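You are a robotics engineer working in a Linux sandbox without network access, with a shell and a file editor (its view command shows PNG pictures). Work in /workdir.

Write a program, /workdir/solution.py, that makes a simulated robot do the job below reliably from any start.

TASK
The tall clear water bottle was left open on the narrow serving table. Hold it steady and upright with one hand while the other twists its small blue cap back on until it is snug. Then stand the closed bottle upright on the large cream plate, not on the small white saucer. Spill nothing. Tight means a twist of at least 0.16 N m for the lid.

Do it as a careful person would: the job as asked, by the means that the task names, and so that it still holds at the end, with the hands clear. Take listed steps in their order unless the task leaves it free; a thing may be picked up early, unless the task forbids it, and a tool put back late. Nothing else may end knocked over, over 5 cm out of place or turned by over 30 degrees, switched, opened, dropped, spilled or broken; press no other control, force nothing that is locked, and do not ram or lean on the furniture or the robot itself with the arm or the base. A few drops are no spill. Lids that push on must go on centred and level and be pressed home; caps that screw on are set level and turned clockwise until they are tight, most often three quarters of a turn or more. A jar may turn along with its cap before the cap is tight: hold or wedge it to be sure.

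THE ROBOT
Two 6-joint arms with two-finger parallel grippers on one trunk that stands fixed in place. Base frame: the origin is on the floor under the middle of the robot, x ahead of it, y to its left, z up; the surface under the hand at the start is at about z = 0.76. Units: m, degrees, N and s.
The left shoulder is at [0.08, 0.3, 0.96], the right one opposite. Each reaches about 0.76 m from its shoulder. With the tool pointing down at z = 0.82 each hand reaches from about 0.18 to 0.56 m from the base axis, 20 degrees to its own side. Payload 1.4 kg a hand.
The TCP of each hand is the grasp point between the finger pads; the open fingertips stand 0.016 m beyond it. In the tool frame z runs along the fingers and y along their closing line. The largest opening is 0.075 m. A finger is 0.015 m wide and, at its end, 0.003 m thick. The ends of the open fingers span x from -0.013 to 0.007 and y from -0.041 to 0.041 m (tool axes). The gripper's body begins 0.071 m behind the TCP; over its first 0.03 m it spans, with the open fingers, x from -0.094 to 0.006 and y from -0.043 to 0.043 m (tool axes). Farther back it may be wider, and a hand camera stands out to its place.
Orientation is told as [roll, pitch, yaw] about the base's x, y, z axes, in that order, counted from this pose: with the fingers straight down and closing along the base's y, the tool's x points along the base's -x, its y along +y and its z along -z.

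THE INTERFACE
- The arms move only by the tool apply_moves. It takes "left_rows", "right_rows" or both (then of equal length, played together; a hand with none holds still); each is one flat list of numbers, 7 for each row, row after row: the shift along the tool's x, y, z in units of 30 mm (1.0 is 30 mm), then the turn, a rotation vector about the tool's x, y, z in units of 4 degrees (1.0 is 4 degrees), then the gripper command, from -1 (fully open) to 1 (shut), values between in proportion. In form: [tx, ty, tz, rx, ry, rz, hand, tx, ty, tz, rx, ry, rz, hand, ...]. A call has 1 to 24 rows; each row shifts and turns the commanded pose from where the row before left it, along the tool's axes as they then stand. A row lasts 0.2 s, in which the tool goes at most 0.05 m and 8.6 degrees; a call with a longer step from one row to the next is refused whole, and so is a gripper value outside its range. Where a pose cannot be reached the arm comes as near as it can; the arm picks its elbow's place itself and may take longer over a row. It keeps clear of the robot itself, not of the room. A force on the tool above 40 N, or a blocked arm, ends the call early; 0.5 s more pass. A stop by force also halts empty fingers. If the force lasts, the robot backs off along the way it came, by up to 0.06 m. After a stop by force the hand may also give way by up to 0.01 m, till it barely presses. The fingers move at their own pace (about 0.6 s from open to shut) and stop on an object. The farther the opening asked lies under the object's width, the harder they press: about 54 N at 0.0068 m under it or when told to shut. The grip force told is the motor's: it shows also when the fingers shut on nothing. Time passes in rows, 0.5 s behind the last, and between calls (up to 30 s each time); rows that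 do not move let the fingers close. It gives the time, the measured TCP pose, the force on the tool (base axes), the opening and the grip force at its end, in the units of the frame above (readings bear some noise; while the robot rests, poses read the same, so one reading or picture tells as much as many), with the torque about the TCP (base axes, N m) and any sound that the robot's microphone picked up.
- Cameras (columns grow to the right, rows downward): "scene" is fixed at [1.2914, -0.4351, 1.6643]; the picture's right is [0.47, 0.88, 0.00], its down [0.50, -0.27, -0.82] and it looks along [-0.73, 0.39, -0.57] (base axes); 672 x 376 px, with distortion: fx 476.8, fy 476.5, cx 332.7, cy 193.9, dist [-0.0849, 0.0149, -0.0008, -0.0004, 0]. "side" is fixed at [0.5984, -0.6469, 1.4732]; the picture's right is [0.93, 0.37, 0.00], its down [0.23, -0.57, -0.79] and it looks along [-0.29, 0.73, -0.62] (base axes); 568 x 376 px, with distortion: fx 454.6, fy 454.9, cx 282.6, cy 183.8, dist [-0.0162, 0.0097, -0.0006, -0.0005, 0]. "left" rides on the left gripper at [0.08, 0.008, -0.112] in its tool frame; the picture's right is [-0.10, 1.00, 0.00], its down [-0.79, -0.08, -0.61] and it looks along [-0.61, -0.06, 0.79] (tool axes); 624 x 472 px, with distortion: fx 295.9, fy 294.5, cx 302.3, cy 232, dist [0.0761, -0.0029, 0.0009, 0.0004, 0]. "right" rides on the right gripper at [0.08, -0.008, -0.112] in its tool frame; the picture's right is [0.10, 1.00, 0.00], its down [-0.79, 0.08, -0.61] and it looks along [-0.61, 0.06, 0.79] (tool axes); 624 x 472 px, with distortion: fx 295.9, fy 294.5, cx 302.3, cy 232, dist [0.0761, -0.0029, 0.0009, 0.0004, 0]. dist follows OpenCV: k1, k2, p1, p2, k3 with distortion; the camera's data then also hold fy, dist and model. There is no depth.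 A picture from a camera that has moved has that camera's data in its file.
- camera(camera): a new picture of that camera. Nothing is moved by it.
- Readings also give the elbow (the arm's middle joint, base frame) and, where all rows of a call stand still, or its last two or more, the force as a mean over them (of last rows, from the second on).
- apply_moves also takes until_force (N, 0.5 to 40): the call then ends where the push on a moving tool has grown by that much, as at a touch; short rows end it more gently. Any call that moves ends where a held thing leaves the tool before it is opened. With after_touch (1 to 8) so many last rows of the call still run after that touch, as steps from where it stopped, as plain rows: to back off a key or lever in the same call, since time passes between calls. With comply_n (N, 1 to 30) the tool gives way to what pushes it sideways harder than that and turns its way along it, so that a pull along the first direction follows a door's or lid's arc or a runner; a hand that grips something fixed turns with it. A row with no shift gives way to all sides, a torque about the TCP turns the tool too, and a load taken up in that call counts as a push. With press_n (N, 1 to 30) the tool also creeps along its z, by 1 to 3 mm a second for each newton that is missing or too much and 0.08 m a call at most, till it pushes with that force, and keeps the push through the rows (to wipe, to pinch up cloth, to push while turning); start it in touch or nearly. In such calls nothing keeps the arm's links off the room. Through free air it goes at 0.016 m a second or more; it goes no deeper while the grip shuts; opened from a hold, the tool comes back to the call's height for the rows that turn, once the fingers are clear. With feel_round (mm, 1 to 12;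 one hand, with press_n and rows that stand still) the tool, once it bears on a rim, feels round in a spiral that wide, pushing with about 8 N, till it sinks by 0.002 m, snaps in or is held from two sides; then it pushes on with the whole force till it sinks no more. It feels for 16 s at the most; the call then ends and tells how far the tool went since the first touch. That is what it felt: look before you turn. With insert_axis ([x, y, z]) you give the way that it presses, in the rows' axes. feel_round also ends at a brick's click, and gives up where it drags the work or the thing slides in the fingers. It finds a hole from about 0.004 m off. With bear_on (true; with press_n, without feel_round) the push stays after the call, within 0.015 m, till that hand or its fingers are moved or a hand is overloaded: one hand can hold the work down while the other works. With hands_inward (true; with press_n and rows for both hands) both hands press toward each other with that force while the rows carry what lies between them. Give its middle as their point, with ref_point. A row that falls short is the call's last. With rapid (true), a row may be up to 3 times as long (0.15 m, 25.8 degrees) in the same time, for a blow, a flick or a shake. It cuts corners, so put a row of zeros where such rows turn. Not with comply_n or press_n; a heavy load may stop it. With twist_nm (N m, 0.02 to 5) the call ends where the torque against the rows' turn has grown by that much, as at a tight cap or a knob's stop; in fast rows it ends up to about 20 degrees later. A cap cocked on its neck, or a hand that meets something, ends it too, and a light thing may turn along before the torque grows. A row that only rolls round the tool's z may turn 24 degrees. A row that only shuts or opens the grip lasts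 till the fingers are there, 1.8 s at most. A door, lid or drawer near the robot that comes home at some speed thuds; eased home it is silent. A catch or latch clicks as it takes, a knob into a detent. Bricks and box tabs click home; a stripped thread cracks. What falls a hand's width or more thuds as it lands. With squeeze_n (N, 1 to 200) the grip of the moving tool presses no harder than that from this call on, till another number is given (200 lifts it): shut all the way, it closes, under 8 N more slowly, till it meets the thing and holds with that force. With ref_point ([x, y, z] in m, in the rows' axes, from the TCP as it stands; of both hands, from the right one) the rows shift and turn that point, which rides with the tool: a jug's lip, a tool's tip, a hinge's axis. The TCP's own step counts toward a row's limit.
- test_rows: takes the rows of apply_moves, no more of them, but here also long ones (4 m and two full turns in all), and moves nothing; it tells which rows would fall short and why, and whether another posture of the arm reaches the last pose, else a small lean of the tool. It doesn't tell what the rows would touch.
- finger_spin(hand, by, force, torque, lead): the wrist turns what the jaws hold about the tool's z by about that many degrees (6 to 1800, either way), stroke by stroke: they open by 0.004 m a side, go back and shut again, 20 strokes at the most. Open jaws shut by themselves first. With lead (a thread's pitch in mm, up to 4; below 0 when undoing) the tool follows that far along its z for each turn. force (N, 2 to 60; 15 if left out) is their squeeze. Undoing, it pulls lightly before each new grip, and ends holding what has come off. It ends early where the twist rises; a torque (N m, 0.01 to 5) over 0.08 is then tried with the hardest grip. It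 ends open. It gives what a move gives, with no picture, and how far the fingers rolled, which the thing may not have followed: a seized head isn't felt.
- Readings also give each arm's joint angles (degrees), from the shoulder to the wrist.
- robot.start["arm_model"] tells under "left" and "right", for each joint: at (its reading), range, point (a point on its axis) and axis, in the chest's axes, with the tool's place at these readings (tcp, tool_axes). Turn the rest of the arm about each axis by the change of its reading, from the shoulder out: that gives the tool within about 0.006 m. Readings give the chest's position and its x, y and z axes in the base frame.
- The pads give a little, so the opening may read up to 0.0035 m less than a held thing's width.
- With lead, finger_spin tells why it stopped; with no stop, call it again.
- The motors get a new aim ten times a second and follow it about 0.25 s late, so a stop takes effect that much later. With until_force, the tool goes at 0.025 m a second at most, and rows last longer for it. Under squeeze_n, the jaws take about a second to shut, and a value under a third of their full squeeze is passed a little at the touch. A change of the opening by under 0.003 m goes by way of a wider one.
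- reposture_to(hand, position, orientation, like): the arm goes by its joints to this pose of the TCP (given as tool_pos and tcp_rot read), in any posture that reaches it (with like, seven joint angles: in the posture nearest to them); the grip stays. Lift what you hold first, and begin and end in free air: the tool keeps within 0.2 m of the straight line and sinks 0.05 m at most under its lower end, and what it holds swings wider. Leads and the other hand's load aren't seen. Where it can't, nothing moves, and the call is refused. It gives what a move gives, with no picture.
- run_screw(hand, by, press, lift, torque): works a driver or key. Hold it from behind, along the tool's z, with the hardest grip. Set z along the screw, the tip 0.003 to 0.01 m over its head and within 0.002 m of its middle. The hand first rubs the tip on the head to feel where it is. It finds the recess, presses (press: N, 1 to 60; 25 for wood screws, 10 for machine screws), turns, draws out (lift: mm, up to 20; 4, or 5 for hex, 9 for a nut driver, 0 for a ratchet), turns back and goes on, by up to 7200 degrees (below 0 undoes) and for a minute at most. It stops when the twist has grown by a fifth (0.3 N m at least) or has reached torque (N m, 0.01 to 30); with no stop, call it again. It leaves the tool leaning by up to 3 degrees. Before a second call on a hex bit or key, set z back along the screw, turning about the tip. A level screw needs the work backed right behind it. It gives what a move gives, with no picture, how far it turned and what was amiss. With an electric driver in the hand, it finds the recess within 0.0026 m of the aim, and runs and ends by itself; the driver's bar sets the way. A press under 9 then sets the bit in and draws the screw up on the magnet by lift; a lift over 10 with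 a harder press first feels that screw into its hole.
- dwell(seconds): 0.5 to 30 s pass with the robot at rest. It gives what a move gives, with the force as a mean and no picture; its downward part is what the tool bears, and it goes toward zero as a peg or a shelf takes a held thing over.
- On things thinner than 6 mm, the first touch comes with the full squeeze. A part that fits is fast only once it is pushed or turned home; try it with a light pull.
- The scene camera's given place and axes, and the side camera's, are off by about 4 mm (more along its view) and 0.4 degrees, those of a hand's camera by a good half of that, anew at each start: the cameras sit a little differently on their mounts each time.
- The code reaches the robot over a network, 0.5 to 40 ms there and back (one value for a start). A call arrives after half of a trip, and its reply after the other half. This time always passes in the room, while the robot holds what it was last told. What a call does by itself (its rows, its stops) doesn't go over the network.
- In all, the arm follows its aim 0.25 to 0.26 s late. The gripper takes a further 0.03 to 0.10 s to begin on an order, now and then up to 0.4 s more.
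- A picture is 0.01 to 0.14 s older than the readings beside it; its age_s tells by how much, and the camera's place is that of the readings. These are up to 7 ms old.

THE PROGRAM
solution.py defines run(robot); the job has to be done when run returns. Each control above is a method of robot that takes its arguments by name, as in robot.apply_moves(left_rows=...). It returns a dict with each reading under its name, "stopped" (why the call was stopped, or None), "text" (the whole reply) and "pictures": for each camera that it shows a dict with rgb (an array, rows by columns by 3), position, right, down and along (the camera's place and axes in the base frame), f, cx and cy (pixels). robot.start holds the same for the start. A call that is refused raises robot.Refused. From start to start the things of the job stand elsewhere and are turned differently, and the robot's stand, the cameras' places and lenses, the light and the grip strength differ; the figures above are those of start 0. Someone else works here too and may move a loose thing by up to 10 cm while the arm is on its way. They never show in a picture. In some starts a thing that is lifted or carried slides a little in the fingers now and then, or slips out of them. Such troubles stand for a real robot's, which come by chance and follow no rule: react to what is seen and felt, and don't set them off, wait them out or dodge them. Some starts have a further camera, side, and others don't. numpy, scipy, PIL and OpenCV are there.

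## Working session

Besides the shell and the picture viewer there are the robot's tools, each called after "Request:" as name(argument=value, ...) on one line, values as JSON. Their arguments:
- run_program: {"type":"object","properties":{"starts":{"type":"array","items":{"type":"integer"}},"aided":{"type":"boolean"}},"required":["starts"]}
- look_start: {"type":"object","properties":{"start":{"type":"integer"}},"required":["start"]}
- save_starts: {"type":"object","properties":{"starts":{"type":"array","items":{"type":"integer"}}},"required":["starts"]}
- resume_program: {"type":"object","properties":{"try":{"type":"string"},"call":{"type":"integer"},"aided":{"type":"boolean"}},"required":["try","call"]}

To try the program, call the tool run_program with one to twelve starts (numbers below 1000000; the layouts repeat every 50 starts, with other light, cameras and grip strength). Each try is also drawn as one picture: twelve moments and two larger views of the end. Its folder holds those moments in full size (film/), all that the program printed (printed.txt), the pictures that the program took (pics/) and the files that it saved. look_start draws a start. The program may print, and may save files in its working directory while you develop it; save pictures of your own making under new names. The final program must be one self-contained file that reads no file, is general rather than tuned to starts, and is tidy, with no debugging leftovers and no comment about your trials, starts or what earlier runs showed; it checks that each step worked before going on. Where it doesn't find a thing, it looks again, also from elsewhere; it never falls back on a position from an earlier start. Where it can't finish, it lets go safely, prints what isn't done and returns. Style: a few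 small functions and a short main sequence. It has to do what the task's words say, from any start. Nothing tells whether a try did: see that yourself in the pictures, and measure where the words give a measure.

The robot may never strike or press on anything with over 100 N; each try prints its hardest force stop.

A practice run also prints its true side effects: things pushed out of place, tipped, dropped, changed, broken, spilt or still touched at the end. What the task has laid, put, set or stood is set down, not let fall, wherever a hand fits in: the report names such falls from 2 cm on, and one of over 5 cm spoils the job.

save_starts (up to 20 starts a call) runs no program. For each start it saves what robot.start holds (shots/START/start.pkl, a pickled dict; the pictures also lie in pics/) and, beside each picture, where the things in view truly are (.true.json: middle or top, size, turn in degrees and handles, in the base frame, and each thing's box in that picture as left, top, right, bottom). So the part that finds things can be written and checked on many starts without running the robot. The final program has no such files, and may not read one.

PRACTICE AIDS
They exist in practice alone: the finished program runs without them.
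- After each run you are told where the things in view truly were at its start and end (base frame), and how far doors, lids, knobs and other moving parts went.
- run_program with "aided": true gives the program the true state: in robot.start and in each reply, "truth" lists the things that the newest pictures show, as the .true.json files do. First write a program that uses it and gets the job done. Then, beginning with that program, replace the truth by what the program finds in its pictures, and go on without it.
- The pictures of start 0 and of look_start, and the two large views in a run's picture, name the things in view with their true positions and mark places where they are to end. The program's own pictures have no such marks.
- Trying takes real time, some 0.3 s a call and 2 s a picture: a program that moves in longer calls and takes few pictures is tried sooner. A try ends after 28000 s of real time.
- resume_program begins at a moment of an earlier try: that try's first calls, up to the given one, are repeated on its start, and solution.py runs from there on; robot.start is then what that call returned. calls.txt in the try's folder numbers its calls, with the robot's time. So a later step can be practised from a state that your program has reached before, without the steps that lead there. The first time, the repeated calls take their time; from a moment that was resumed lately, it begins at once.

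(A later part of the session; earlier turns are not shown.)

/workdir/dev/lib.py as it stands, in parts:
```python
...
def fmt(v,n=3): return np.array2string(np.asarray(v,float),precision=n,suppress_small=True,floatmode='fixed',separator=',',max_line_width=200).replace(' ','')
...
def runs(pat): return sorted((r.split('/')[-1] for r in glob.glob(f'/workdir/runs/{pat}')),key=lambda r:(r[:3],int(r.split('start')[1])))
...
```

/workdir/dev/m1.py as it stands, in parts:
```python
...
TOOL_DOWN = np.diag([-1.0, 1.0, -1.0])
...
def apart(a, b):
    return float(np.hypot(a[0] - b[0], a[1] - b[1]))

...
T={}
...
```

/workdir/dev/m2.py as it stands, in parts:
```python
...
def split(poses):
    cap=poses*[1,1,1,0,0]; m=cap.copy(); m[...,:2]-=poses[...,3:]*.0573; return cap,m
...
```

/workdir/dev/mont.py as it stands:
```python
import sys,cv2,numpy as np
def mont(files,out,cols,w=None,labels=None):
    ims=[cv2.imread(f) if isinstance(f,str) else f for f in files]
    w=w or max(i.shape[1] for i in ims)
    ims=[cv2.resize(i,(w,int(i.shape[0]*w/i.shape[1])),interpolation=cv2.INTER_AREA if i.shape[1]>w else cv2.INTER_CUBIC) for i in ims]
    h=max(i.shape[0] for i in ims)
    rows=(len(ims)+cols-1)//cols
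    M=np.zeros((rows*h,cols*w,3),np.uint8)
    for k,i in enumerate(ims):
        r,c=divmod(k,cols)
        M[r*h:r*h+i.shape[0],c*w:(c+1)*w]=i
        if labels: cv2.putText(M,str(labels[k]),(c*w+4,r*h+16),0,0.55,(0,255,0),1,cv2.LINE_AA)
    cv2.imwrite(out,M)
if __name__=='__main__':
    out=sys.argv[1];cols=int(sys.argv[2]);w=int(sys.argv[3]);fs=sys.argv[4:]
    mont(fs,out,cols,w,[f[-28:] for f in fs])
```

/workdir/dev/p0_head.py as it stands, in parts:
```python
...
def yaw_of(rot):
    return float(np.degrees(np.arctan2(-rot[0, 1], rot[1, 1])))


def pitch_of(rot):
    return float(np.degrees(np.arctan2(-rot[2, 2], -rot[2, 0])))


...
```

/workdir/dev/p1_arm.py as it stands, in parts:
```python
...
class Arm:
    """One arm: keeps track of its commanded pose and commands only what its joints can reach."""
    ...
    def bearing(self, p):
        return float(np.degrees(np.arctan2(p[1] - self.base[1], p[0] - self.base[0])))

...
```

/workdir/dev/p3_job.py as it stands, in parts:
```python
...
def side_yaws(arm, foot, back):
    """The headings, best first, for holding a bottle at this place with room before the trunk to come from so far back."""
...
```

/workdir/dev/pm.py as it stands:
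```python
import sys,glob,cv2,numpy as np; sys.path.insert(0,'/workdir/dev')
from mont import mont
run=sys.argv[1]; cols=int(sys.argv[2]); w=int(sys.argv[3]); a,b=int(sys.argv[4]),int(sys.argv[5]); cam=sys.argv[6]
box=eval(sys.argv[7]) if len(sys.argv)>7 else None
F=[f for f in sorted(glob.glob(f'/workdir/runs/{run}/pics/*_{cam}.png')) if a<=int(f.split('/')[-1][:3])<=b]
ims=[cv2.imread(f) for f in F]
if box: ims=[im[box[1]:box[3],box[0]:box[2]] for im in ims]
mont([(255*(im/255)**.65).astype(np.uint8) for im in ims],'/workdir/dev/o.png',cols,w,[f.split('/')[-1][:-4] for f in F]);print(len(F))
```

```bash
cd /workdir/dev; ls ../runs/101_start10004/pics | grep .png | tr '\n' ' '; python pm.py 101_start10004 6 320 45 175 right
```

```text
000_left.png 000_right.png 000_scene.png 000_side.png 008_scene.png 009_side.png 011_right.png 014_right.png 016_right.png 018_left.png 021_left.png 029_left.png 030_scene.png 031_side.png 033_left.png 038_left.png 041_left.png 051_left.png 053_left.png 055_left.png 061_right.png 063_right.png 069_right.png 074_right.png 088_scene.png 089_side.png 091_right.png 094_right.png 096_right.png 098_right.png 101_right.png 103_right.png 106_scene.png 107_side.png 109_right.png 112_right.png 114_right.png 116_right.png 119_right.png 121_right.png 137_right.png 139_right.png 143_right.png 148_right.png 158_right.png 159_right.png 164_right.png 166_right.png 173_right.png 177_right.png 184_right.png 190_right.png 198_right.png 206_right.png 209_right.png 214_right.png 220_right.png 232_right.png 241_right.png 246_right.png 251_right.png 263_right.png 273_right.png 278_right.png 283_right.png 302_scene.png 303_side.png 305_left.png 307_left.png 309_left.png 311_left.png 313_left.png 315_left.png 317_left.png 320_left.png 322_left.png 324_left.png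 326_left.png 327_scene.png 328_side.png 334_left.png 338_left.png 339_scene.png 340_side.png 25
```

View /workdir/dev/o.png

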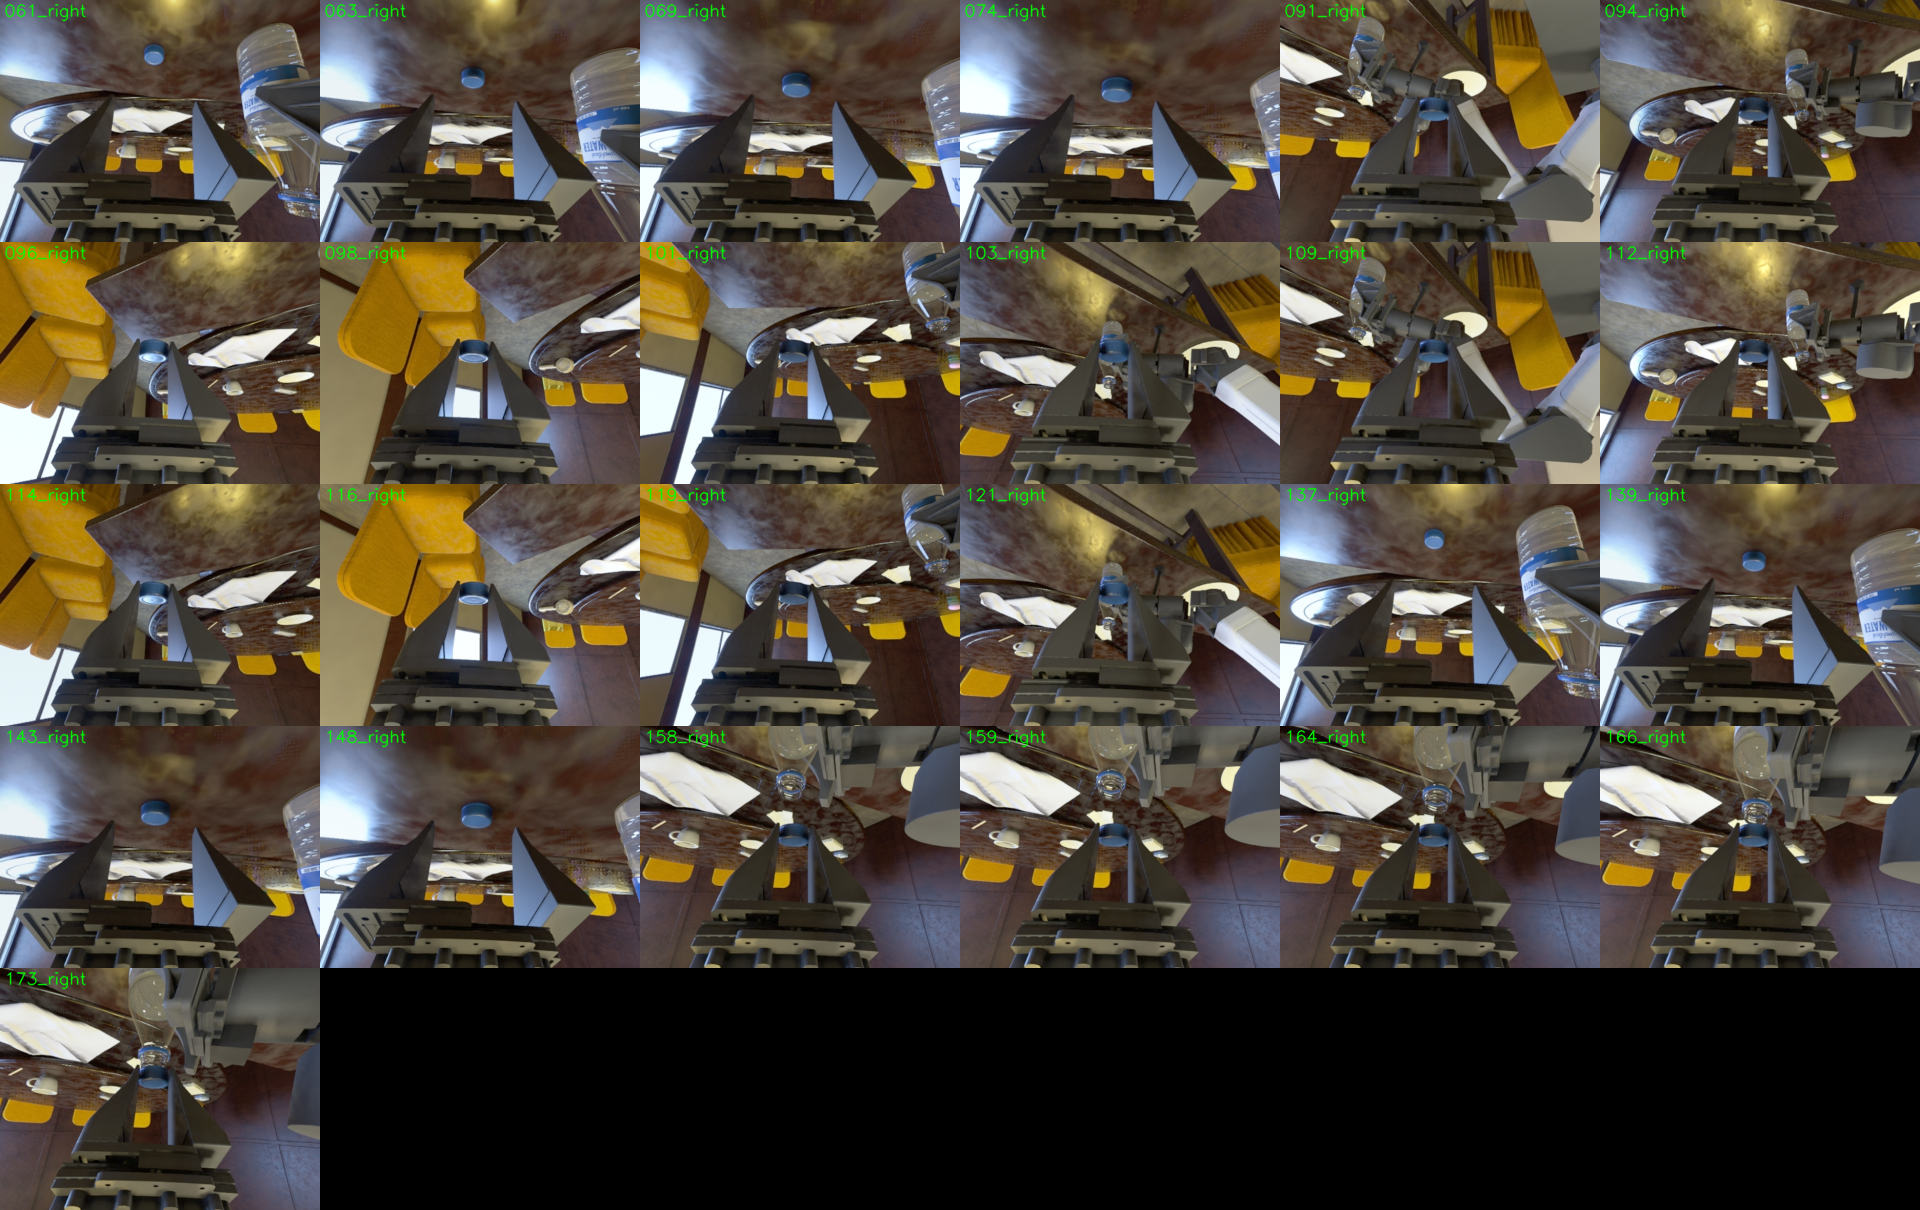

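View /workdir/runs/101_start10004/film.png

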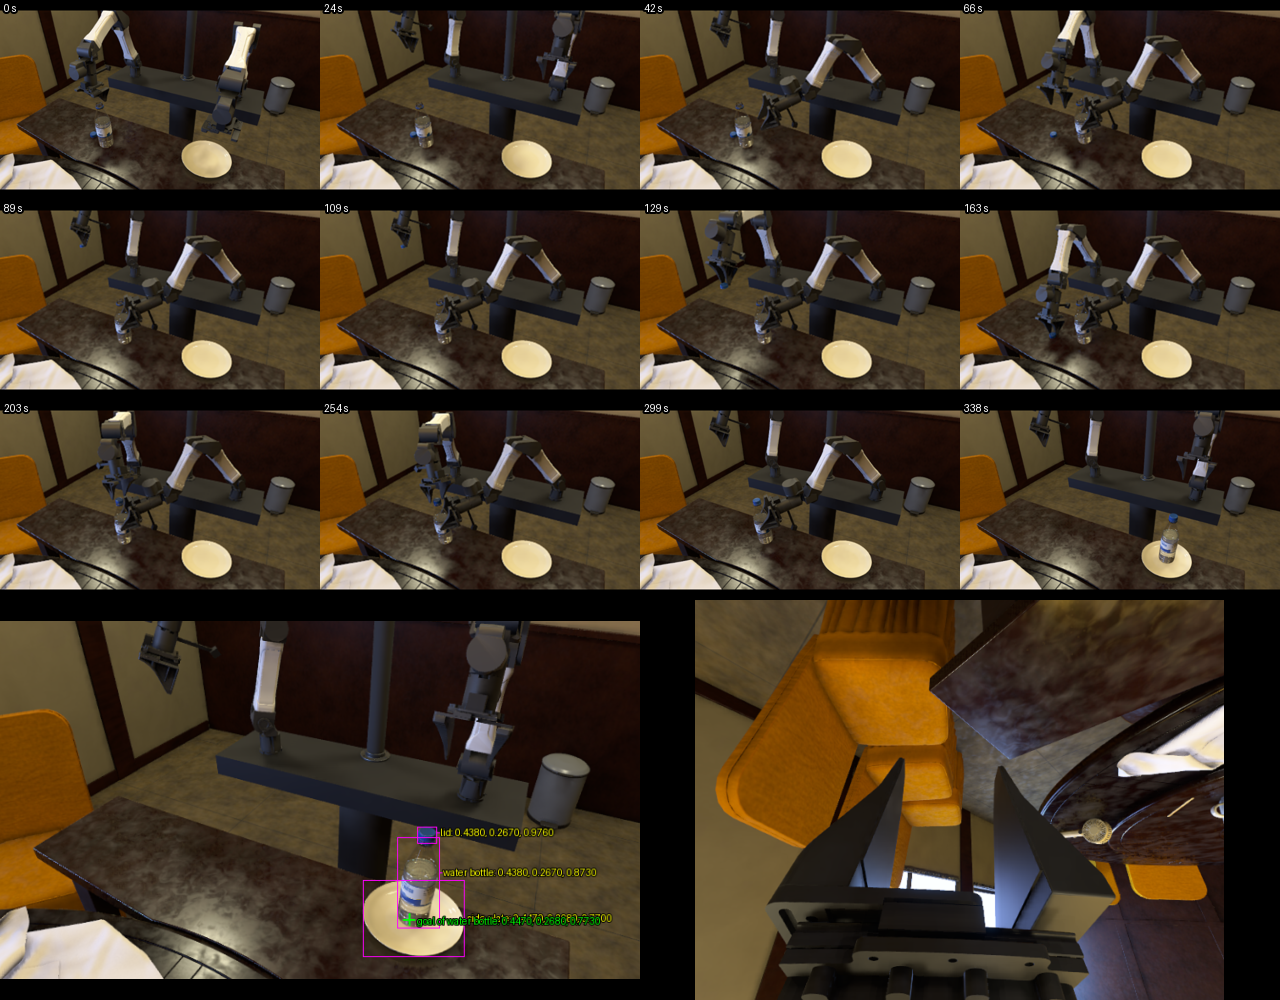

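```bash
cd /workdir/dev; cat > t109.py <<'E'
from lib import *
rows=[]
for r in runs('0[6-9]*'):
    try: C,S=pickle.load(open(f'/workdir/runs/{r}/calls.pkl','rb'))
    except Exception: continue
    for i,(n,who,name,k,rep) in enumerate(C):
        if who=='take_cap' and k.get('squeeze_n') and i+1<len(C):
            g=[]
            for c in C[i:]:
                rr=c[3].get('right_rows')
                if rr is None or rr[-1]<0 or c[1] in('swing','stroke'): break
                g.append(c[4]['right_finger_gap'])
            rows.append((r,g[0],g[1],min(g[1:]),g[-1],len(g),c[1],round(pitch_of(Rotation.from_euler('xyz',rep['right_tcp_rot'],degrees=True).as_matrix()@TOOL_DOWN))))
a=np.array([x[1:5] for x in rows])*1e3
print(len(a)); print(np.percentile(a,[0,1,2,5,10,25,50,75,95,100],axis=0).round(1))
for x in sorted(rows,key=lambda x:x[3])[:30]: print(x)
E
python t109.py; python pm.py 101_start10004 4 470 74 160 right '(220,130,400,270)'; grep -n 'holds_cap' p3_job.py
```

```text
191
[[28.8 19.2  0.   0. ]
 [29.8 29.5  0.   0. ]
 [30.1 30.  27.9 27.9]
 [30.2 30.2 29.8 29.9]
 [30.3 30.3 30.2 30.2]
 [30.5 30.4 30.3 30.4]
 [30.6 30.6 30.5 30.5]
 [30.8 30.7 30.7 30.7]
 [31.  31.  31.  31. ]
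 [31.5 31.5 31.5 31.5]]
('065_start424', 0.0309, 0.0192, 0.0, 0.0, 9, 'seek_cap', 41)
('069_start268', 0.0304, 0.0304, 0.0, 0.0, 23, 'seek_cap', 62)
('069_start268', 0.0303, 0.0303, 0.0, 0.0, 9, 'seek_cap', 61)
('061_start499', 0.0302, 0.0302, 0.0265, 0.0265, 31, 'swing', 53)
('060_start448', 0.0303, 0.0303, 0.0282, 0.0282, 24, 'swing', 61)
('070_start6003', 0.0288, 0.0288, 0.0288, 0.0288, 43, 'swing', 73)
('065_start268', 0.0308, 0.0306, 0.0296, 0.0296, 23, 'swing', 61)
('071_start6023', 0.0296, 0.0296, 0.0296, 0.0297, 43, 'swing', 66)
('069_start268', 0.0305, 0.0305, 0.0297, 0.0297, 53, 'put_cap_back', 62)
('069_start268', 0.0305, 0.0306, 0.0298, 0.0298, 57, 'put_cap_back', 62)
('069_start268', 0.0301, 0.0301, 0.0298, 0.0302, 57, 'put_cap_back', 61)
('078_start6003', 0.0298, 0.0298, 0.0298, 0.0303, 23, 'swing', 74)
('069_start424', 0.0303, 0.0303, 0.0299, 0.03, 19, 'swing', 41)
('078_start6025', 0.0302, 0.0302, 0.0301, 0.0301, 29, 'swing', 69)
('083_start6038', 0.0301, 0.0301, 0.0301, 0.0304, 21, 'swing', 74)
('060_start499', 0.0304, 0.0309, 0.0302, 0.0302, 83, 'let_go', 53)
('069_start449', 0.0302, 0.0302, 0.0302, 0.0302, 20, 'put_cap_back', 50)
('069_start463', 0.0302, 0.0302, 0.0302, 0.0302, 26, 'put_cap_back', 41)
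('069_start3213', 0.0306, 0.0306, 0.0302, 0.0302, 23, 'put_cap_back', 41)
('069_start3213', 0.0304, 0.0303, 0.0302, 0.0302, 23, 'swing', 42)
('070_start6002', 0.0307, 0.0307, 0.0302, 0.0302, 22, 'swing', 62)
('070_start6011', 0.0306, 0.0303, 0.0302, 0.0302, 33, 'swing', 65)
('081_start6033', 0.0303, 0.0303, 0.0302, 0.0302, 23, 'swing', 58)
('081_start6035', 0.0305, 0.0305, 0.0302, 0.0302, 28, 'swing', 74)
('082_start6099', 0.0303, 0.0303, 0.0302, 0.0302, 23, 'swing', 49)
('088_start7038', 0.0302, 0.0302, 0.0302, 0.0302, 26, 'swing', 74)
('089_start7003', 0.0305, 0.0305, 0.0302, 0.0302, 20, 'swing', 74)
('061_start96', 0.0304, 0.0304, 0.0303, 0.0307, 45, 'swing', 42)
('061_start449', 0.0306, 0.0306, 0.0303, 0.0303, 64, 'swing', 49)
('062_start96', 0.0306, 0.0306, 0.0303, 0.0304, 26, 'swing', 42)
19
240:def holds_cap(arm):
294:    if not holds_cap(arm):
314:    if score < 0.4 or not holds_cap(arm):
382:    while len(misses) < 12 and holds_cap(arm):
458:    if not holds_cap(arm):
482:        return self.put_cap_on if holds_cap(self.right) else self.fetch_cap
504:        if self.mouth is not None or holds_cap(self.right):
522:        if side_yaw(left, bottle, STAND_OFF) is None and not holds_cap(right):
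564:        if holds_cap(right):
648:        if holds_cap(right):
658:        if holds_cap(self.right):
```

View /workdir/dev/o.png

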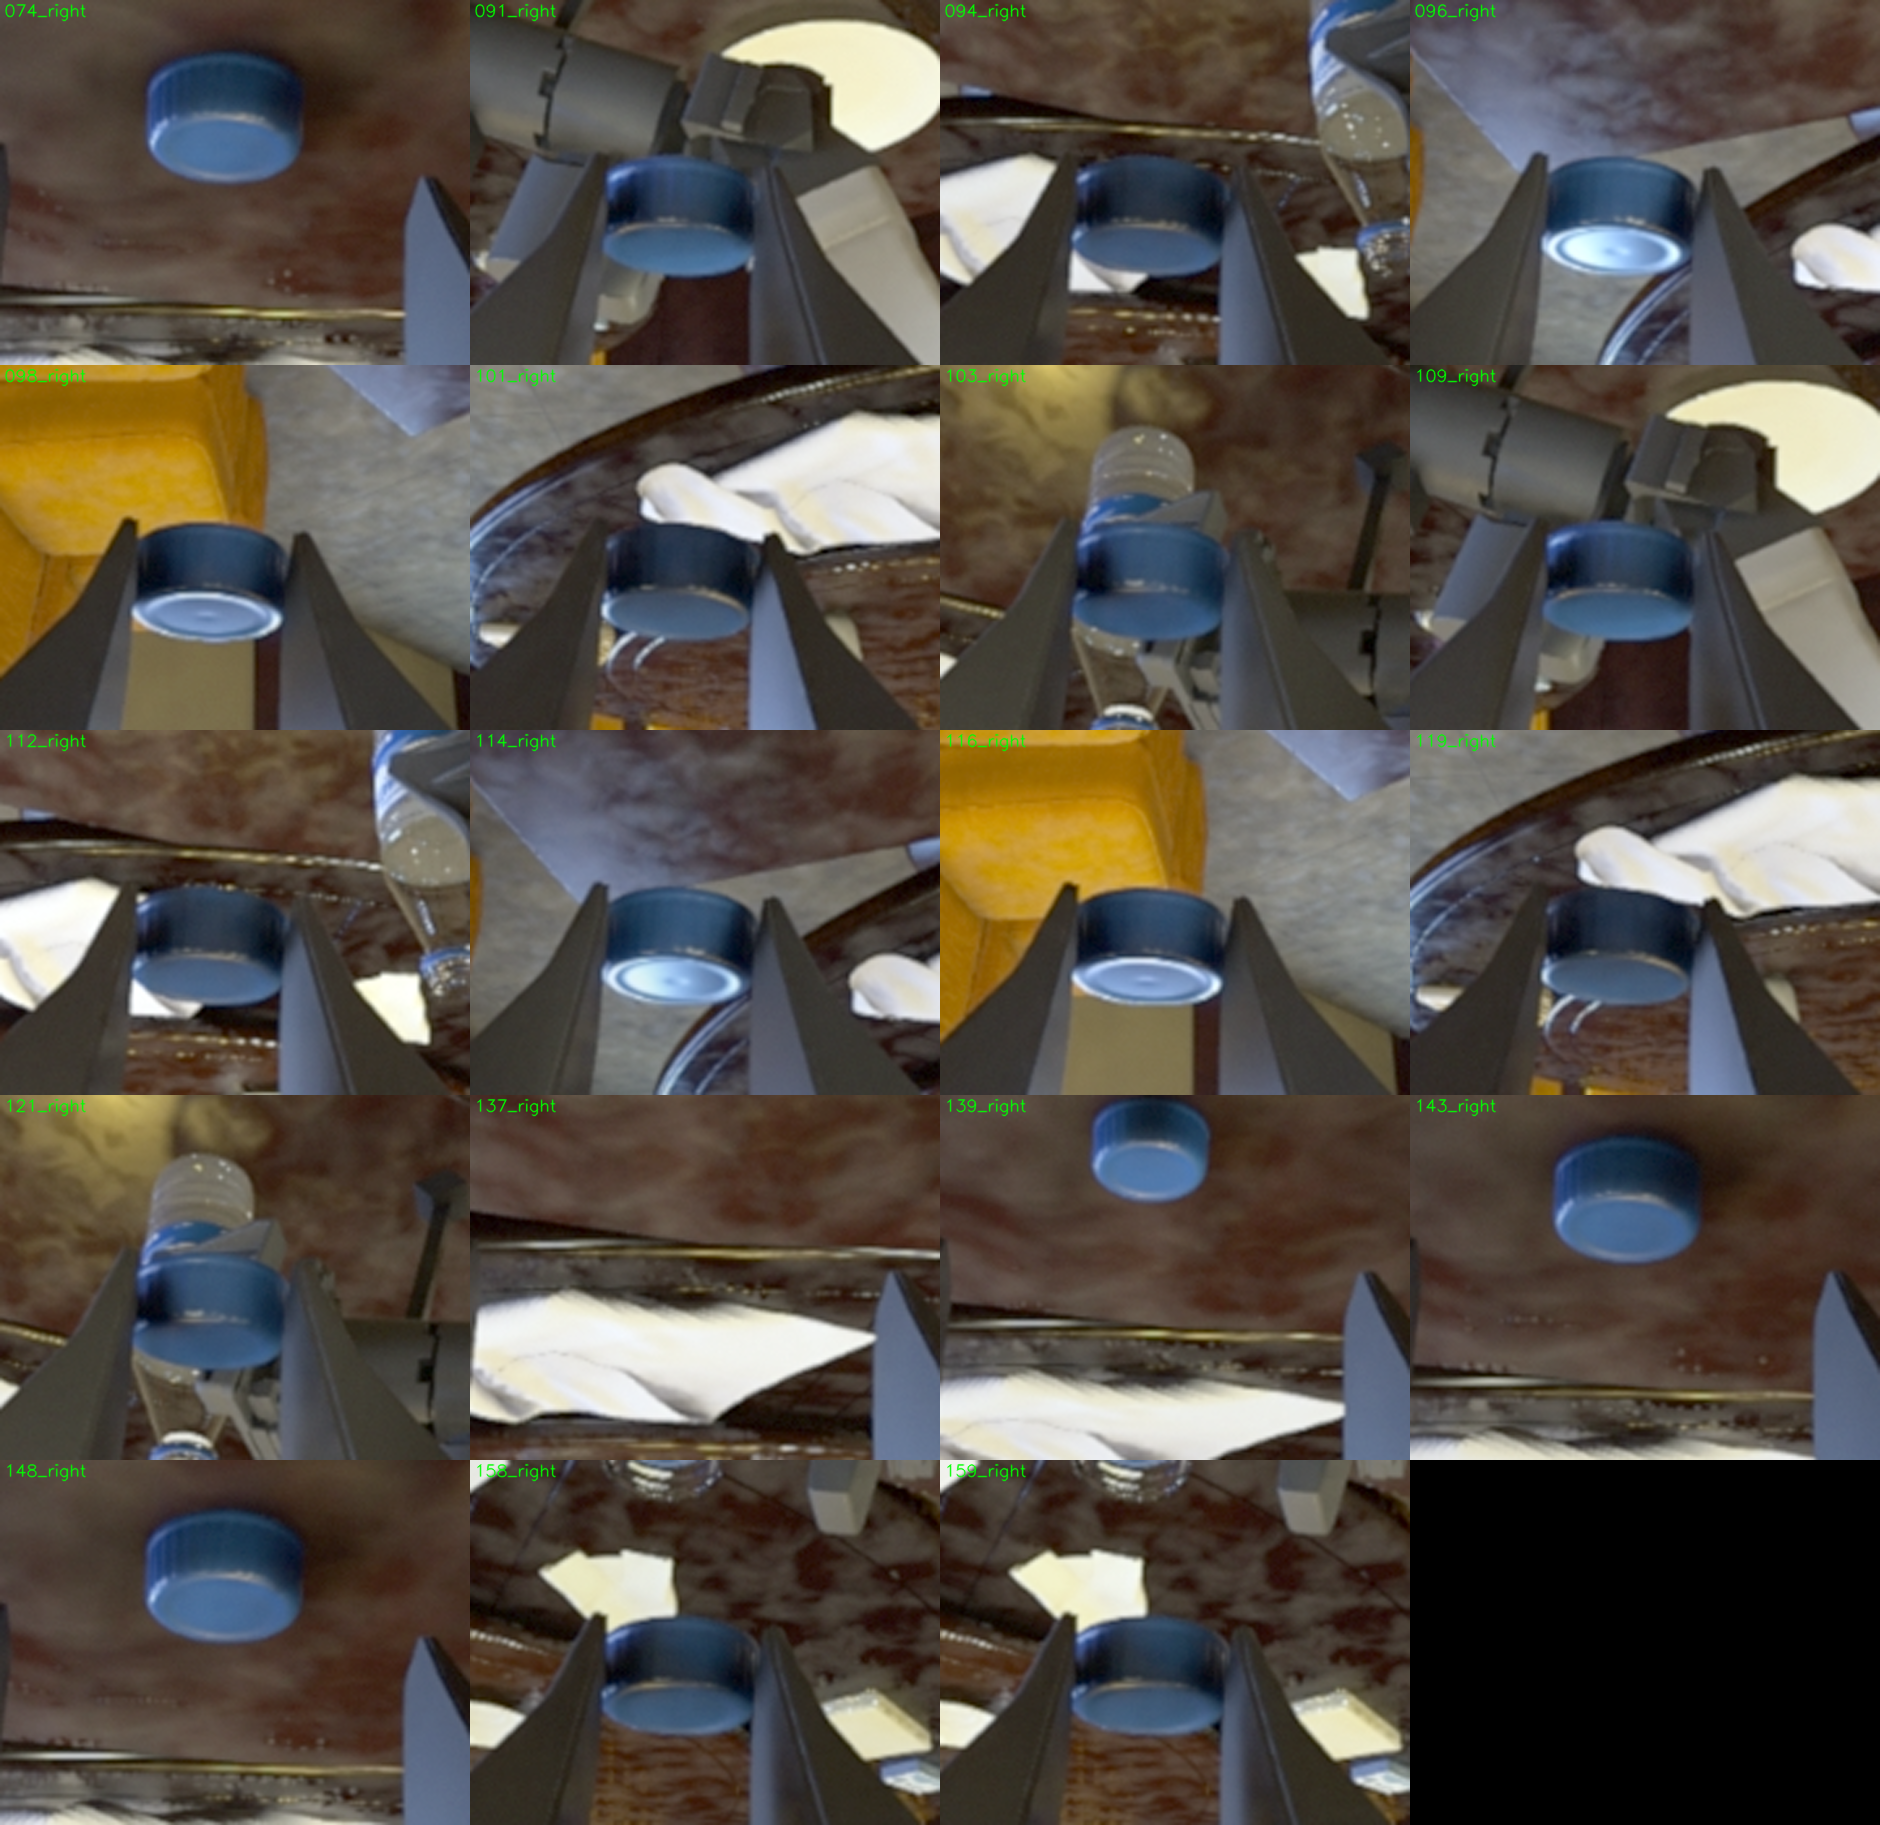

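```bash
cd /workdir/dev; cat > t110.py <<'E'
from lib import *
import json
rows=[]
def yawcam(d,s):
    r=np.array(d['right']); A=np.array([d[k] for k in('right','down','along')])
    M=np.array([[-.1*s,1,0],[-.79,-.08*s,-.61],[-.61,-.06*s,.79]]); rot=Rotation.from_matrix(A.T@M).as_matrix()
    return np.array(d['position'])-rot@[.08,.008*s,-.112],rot
for r in runs('0[6-9]*'):
    try: C,S=pickle.load(open(f'/workdir/runs/{r}/calls.pkl','rb'))
    except Exception: continue
    for n,who,name,k,rep in C:
        if who=='land':
            R=lambda a:Rotation.from_euler('xyz',rep[a+'_tcp_rot'],degrees=True).as_matrix()@TOOL_DOWN
            p=rep['left_tool_pos']; b=np.degrees(np.arctan2(p[1]-.3,p[0]-.08))
            rows.append((round(yaw_of(R('right'))-yaw_of(R('left'))),r,int(r.split('start')[1])%50,p,'rL',round(np.hypot(p[0]-.08,p[1]-.3),3),'rR',round(np.hypot(p[0]-.08,p[1]+.3),3),'off',round(yaw_of(R('left'))-b),'pitch',round(pitch_of(R('right')))));break
rows.sort()
for x in rows[:26]+rows[-6:]: print(*x)
print('layout46');[print(*x) for x in rows if x[2]==46]
E
python t110.py; python3 - <<'E'
import json,glob
for f in sorted(glob.glob('/workdir/runs/100_start10046/pics/*_left.json'))[:14]:
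    d=json.load(open(f)); print(f[-13:],[round(v,3) for v in d['position']],[round(v,2) for v in d['along']])
E
```

```text
48 062_start96 46 [0.4121, 0.098, 0.858] rL 0.389 rR 0.518 off 32 pitch 41
49 061_start46 46 [0.41, 0.0903, 0.8562] rL 0.391 rR 0.511 off 31 pitch 41
49 064_start96 46 [0.4113, 0.1017, 0.8518] rL 0.386 rR 0.521 off 31 pitch 40
49 069_start96 46 [0.409, 0.091, 0.8608] rL 0.39 rR 0.511 off 32 pitch 40
56 081_start6042 42 [0.4534, -0.2943, 0.8673] rL 0.702 rR 0.373 off 3 pitch 73
60 083_start6121 21 [0.5444, -0.1345, 0.8568] rL 0.636 rR 0.493 off 2 pitch 53
62 093_start8002 2 [0.503, -0.165, 0.8744] rL 0.629 rR 0.444 off 3 pitch 61
63 060_start443 43 [0.4733, -0.2114, 0.8605] rL 0.645 rR 0.403 off 1 pitch 69
63 062_start249 49 [0.5102, -0.104, 0.88] rL 0.59 rR 0.473 off 4 pitch 53
63 064_start199 49 [0.5212, -0.1129, 0.8807] rL 0.604 rR 0.479 off 3 pitch 54
63 065_start199 49 [0.5386, -0.11, 0.8822] rL 0.615 rR 0.496 off 1 pitch 49
63 070_start6011 11 [0.494, -0.1625, 0.8479] rL 0.621 rR 0.436 off 2 pitch 65
63 081_start6043 43 [0.4735, -0.2101, 0.8572] rL 0.644 rR 0.404 off 2 pitch 69
63 093_start8021 21 [0.5274, -0.1303, 0.8587] rL 0.621 rR 0.479 off 1 pitch 52
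64 060_start448 48 [0.499, -0.1541, 0.8767] rL 0.618 rR 0.444 off 2 pitch 61
64 061_start149 49 [0.528, -0.1125, 0.8772] rL 0.609 rR 0.486 off 1 pitch 54
64 061_start324 24 [0.5302, 0.0787, 0.8428] rL 0.502 rR 0.588 off 1 pitch 42
64 061_start449 49 [0.529, -0.0805, 0.8811] rL 0.589 rR 0.5 off 1 pitch 50
64 064_start99 49 [0.5205, -0.0928, 0.8719] rL 0.59 rR 0.487 off 2 pitch 49
64 065_start268 18 [0.5043, -0.1562, 0.8563] rL 0.623 rR 0.448 off 1 pitch 61
64 067_start3603 3 [0.4431, -0.2174, 0.8838] rL 0.632 rR 0.372 off 3 pitch 73
64 069_start268 18 [0.5051, -0.1509, 0.8567] rL 0.62 rR 0.45 off 1 pitch 61
64 069_start424 24 [0.5297, 0.0787, 0.8444] rL 0.501 rR 0.588 off 1 pitch 40
64 070_start6002 2 [0.5047, -0.1422, 0.87] rL 0.613 rR 0.453 off 2 pitch 61
64 071_start6018 18 [0.5044, -0.1467, 0.8569] rL 0.616 rR 0.451 off 1 pitch 61
64 071_start6021 21 [0.5173, -0.1307, 0.8566] rL 0.614 rR 0.469 off 1 pitch 57
110 065_start96 46 [0.3866, 0.1345, 0.8506] rL 0.348 rR 0.532 off -29 pitch 41
110 078_start6046 46 [0.3887, 0.1195, 0.8576] rL 0.358 rR 0.521 off -28 pitch 42
110 093_start8046 46 [0.4002, 0.098, 0.8573] rL 0.379 rR 0.511 off -29 pitch 41
111 061_start96 46 [0.3894, 0.1199, 0.8583] rL 0.358 rR 0.522 off -29 pitch 40
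111 082_start6096 46 [0.3891, 0.1201, 0.8608] rL 0.358 rR 0.522 off -29 pitch 42
111 098_start9046 46 [0.3895, 0.1186, 0.8611] rL 0.359 rR 0.521 off -29 pitch 40
layout46
48 062_start96 46 [0.4121, 0.098, 0.858] rL 0.389 rR 0.518 off 32 pitch 41
49 061_start46 46 [0.41, 0.0903, 0.8562] rL 0.391 rR 0.511 off 31 pitch 41
49 064_start96 46 [0.4113, 0.1017, 0.8518] rL 0.386 rR 0.521 off 31 pitch 40
49 069_start96 46 [0.409, 0.091, 0.8608] rL 0.39 rR 0.511 off 32 pitch 40
110 065_start96 46 [0.3866, 0.1345, 0.8506] rL 0.348 rR 0.532 off -29 pitch 41
110 078_start6046 46 [0.3887, 0.1195, 0.8576] rL 0.358 rR 0.521 off -28 pitch 42
110 093_start8046 46 [0.4002, 0.098, 0.8573] rL 0.379 rR 0.511 off -29 pitch 41
111 061_start96 46 [0.3894, 0.1199, 0.8583] rL 0.358 rR 0.522 off -29 pitch 40
111 082_start6096 46 [0.3891, 0.1201, 0.8608] rL 0.358 rR 0.522 off -29 pitch 42
111 098_start9046 46 [0.3895, 0.1186, 0.8611] rL 0.359 rR 0.521 off -29 pitch 40
000_left.json [0.318, 0.307, 0.997] [0.61, -0.07, -0.79]
018_left.json [0.155, 0.219, 1.138] [0.61, -0.69, -0.38]
021_left.json [0.199, 0.308, 1.161] [0.82, -0.06, -0.56]
027_left.json [0.239, 0.187, 1.07] [0.75, -0.59, -0.29]
031_left.json [0.252, 0.178, 0.86] [0.75, -0.6, 0.28]
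035_left.json [0.287, 0.146, 0.806] [0.73, -0.58, 0.36]
038_left.json [0.33, 0.112, 0.806] [0.73, -0.56, 0.41]
048_left.json [0.365, 0.089, 0.832] [0.75, -0.57, 0.33]
050_left.json [0.332, 0.095, 0.833] [0.85, -0.42, 0.32]
052_left.json [0.305, 0.098, 0.834] [0.91, -0.25, 0.33]
055_left.json [0.308, 0.096, 0.844] [0.91, -0.24, 0.33]
057_left.json [0.281, 0.099, 0.846] [0.94, -0.06, 0.33]
434_left.json [0.281, 0.1, 0.857] [0.94, -0.05, 0.33]
436_left.json [0.295, 0.124, 0.858] [0.94, 0.06, 0.33]
```

```bash
cd /workdir/dev; for r in 065_start96 078_start6046 093_start8046 061_start96 082_start6096 062_start96 061_start46 064_start96 069_start96; do echo "== $r"; grep -E "Trouble|Done|Not done|SEATED|tight" ../runs/$r/printed.txt | cut -c1-110; done; cat > t111.py <<'E'
from lib import *
src="".join(l for l in open("/workdir/dev/p3_job.py") if not l.rstrip().endswith("#D"))
exec(compile(src,"p3","exec"))
C,S=pickle.load(open('/workdir/runs/098_start9041/calls.pkl','rb'))
class Rb: start=S
L,R=Arm(Rb,'left'),Arm(Rb,'right')
import json
for s in range(50):
    T={}
    for f in glob.glob(f'/workdir/shots/{s}/pics/*.true.json'):
        d=json.load(open(f)); d=d if isinstance(d,list) else d.get('things',d)
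        for t in d: T[t['name']]=np.array(t['centre'])
    if 'water bottle' not in T or 'side plate' not in T: print(s,'missing',list(T)); continue
    b,p=T['water bottle'],T['side plate']
    out=[]
    for tag,arm,q,back in(('Lb',L,b,.11),('Rb',R,b,.11),('Lp',L,p,.075)):
        if tag=='Rb' and apart(b,L.base)<.69: continue
        o=[round(y-arm.bearing(q)) for y in side_yaws(arm,q,back)]
        if o and o[0]!=0: out.append((tag,fmt(q[:2]),round(arm.bearing(q)),o[:4]))
    if out: print(s,out)
E
python t111.py
```

```text
== 065_start96
[125 p33] SEATED after 2 want [0.2,0.0] B[388,137,867]t0 C[388,137,973]t0y-26
The cap is tight after 267 degrees, with 0.56 N m at the wrist.
Done: the closed bottle stands on the plate.
== 078_start6046
Trouble: the bottle was not gripped
[144 p42] SEATED after 2 want [0.8,0.0] B[392,118,867]t1 C[394,119,973]t1y-27
The cap is tight after 269 degrees, with 0.52 N m at the wrist.
Done: the closed bottle stands on the plate.
== 093_start8046
[123 p32] SEATED after 7 want [0.8,0.0] B[397,107,867]t1 C[398,108,973]t1y-29
The cap is tight after 268 degrees, with 0.67 N m at the wrist.
Done: the closed bottle stands on the plate.
== 061_start96
[128 p33] SEATED after 8 want [0.5,0.0] B[384,126,867]t1 C[386,126,973]t1y-26
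The cap is tight after 260 degrees, with 0.42 N m at the wrist.
Done: the closed bottle stands on the plate.
== 082_start6096
[100 p27] SEATED after 2 want [0.8,0.0] B[383,134,867]t2 C[385,136,974]t1y-27
The cap is tight after 271 degrees, with 0.68 N m at the wrist.
Done: the closed bottle stands on the plate.
== 062_start96
Trouble: the bottle slipped in the hand
Trouble: the bottle slipped in the hand
[165 p40] SEATED after 2 want [0.8,0.0] B[406,100,867]t0 C[405,100,973]t0y-30
The cap is tight after 269 degrees, with 0.55 N m at the wrist.
Done: the closed bottle stands on the plate.
== 061_start46
[101 p26] SEATED after 2 want [0.5,0.0] B[417,93,867]t0 C[417,93,973]t0y-31
The cap is tight after 277 degrees, with 0.56 N m at the wrist.
Done: the closed bottle stands on the plate.
== 064_start96
[103 p27] SEATED after 3 want [0.8,0.0] B[409,104,867]t1 C[409,103,973]t1y-29
The cap is tight after 266 degrees, with 0.42 N m at the wrist.
Done: the closed bottle stands on the plate.
== 069_start96
Trouble: forced
[153 p36] SEATED after 2 want [0.8,0.0] B[393,92,866]t0 C[393,92,973]t0y-30
The cap is tight after 271 degrees, with 0.50 N m at the wrist.
Done: the closed bottle stands on the plate.
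0 [('Lp', '[0.448,0.275]', -4, [30, -30, 45, -45])]
1 [('Rb', '[0.442,-0.275]', 4, [30, -30, 45, -45]), ('Lp', '[0.414,0.141]', -24, [30, -30, 45, -45])]
2 [('Rb', '[0.504,-0.282]', 2, [15, -15, 30, -30])]
3 [('Lp', '[0.442,0.163]', -20, [30, -30, 45, -45])]
4 [('Lp', '[0.447,0.268]', -5, [30, -30, 45, -45])]
5 [('Lp', '[0.471,0.247]', -7, [15, -15, 30, -30])]
6 [('Rb', '[0.504,-0.232]', 9, [15, -15, 30, -30])]
8 [('Lp', '[0.412,0.409]', 17, [30, -30, 45, -45])]
11 [('Rb', '[0.510,-0.323]', -3, [15, -15, 30, -30])]
12 [('Rb', '[0.460,-0.382]', -12, [30, -30, 45, -45])]
13 [('Lp', '[0.041,0.595]', 94, [45])]
15 [('Lp', '[0.446,0.283]', -3, [30, -30, 45, -45])]
16 [('Rb', '[0.409,-0.434]', -21, [30, -30, 45, -45])]
19 [('Lp', '[0.471,0.284]', -2, [15, -15, 30, -30])]
21 [('Rb', '[0.505,-0.244]', 7, [15, -15, 30, -30])]
24 [('Lp', '[0.364,0.363]', 12, [45, -45])]
25 [('Lp', '[0.410,0.310]', 2, [45, -45])]
26 [('Rb', '[0.370,-0.515]', -35, [30, -30, 45, -45])]
28 [('Lp', '[0.457,0.170]', -18, [15, -15, 30, -30])]
29 [('Rb', '[0.470,-0.310]', -1, [30, -30, 45, -45]), ('Lp', '[0.399,0.143]', -25, [-30, 45, -45, 60])]
30 [('Lp', '[0.421,0.246]', -9, [30, -30, 45, -45])]
32 [('Lp', '[0.403,0.287]', -2, [45, -45])]
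33 [('Lp', '[0.460,0.390]', 13, [30, -30, 45, -45])]
35 [('Lp', '[0.448,0.359]', 9, [30, -30, 45, -45])]
36 [('Lp', '[0.455,0.280]', -3, [30, -30, 45, -45])]
38 [('Lp', '[0.436,0.168]', -19, [30, -30, 45, -45])]
39 [('Lp', '[0.442,0.361]', 9, [30, -30, 45, -45])]
40 [('Lb', '[0.343,-0.111]', -55, [-15, -30, -45, -60]), ('Lp', '[0.469,0.213]', -12, [15, -15, 30, -30])]
41 [('Rb', '[0.421,-0.320]', -3, [30, -30, 45, -45])]
42 [('Rb', '[0.460,-0.292]', 1, [30, -30, 45, -45]), ('Lp', '[0.389,0.248]', -9, [45, -45])]
44 [('Rb', '[0.345,-0.586]', -45, [30, -30, 45, -45]), ('Lp', '[0.395,0.091]', -32, [-30, -45, 60, -60])]
45 [('Lp', '[0.468,0.324]', 3, [30, -30, 45, -45])]
46 [('Lp', '[0.124,0.580]', 77, [45, -45])]
47 [('Lp', '[0.457,0.233]', -10, [30, -30, 45, -45])]
```

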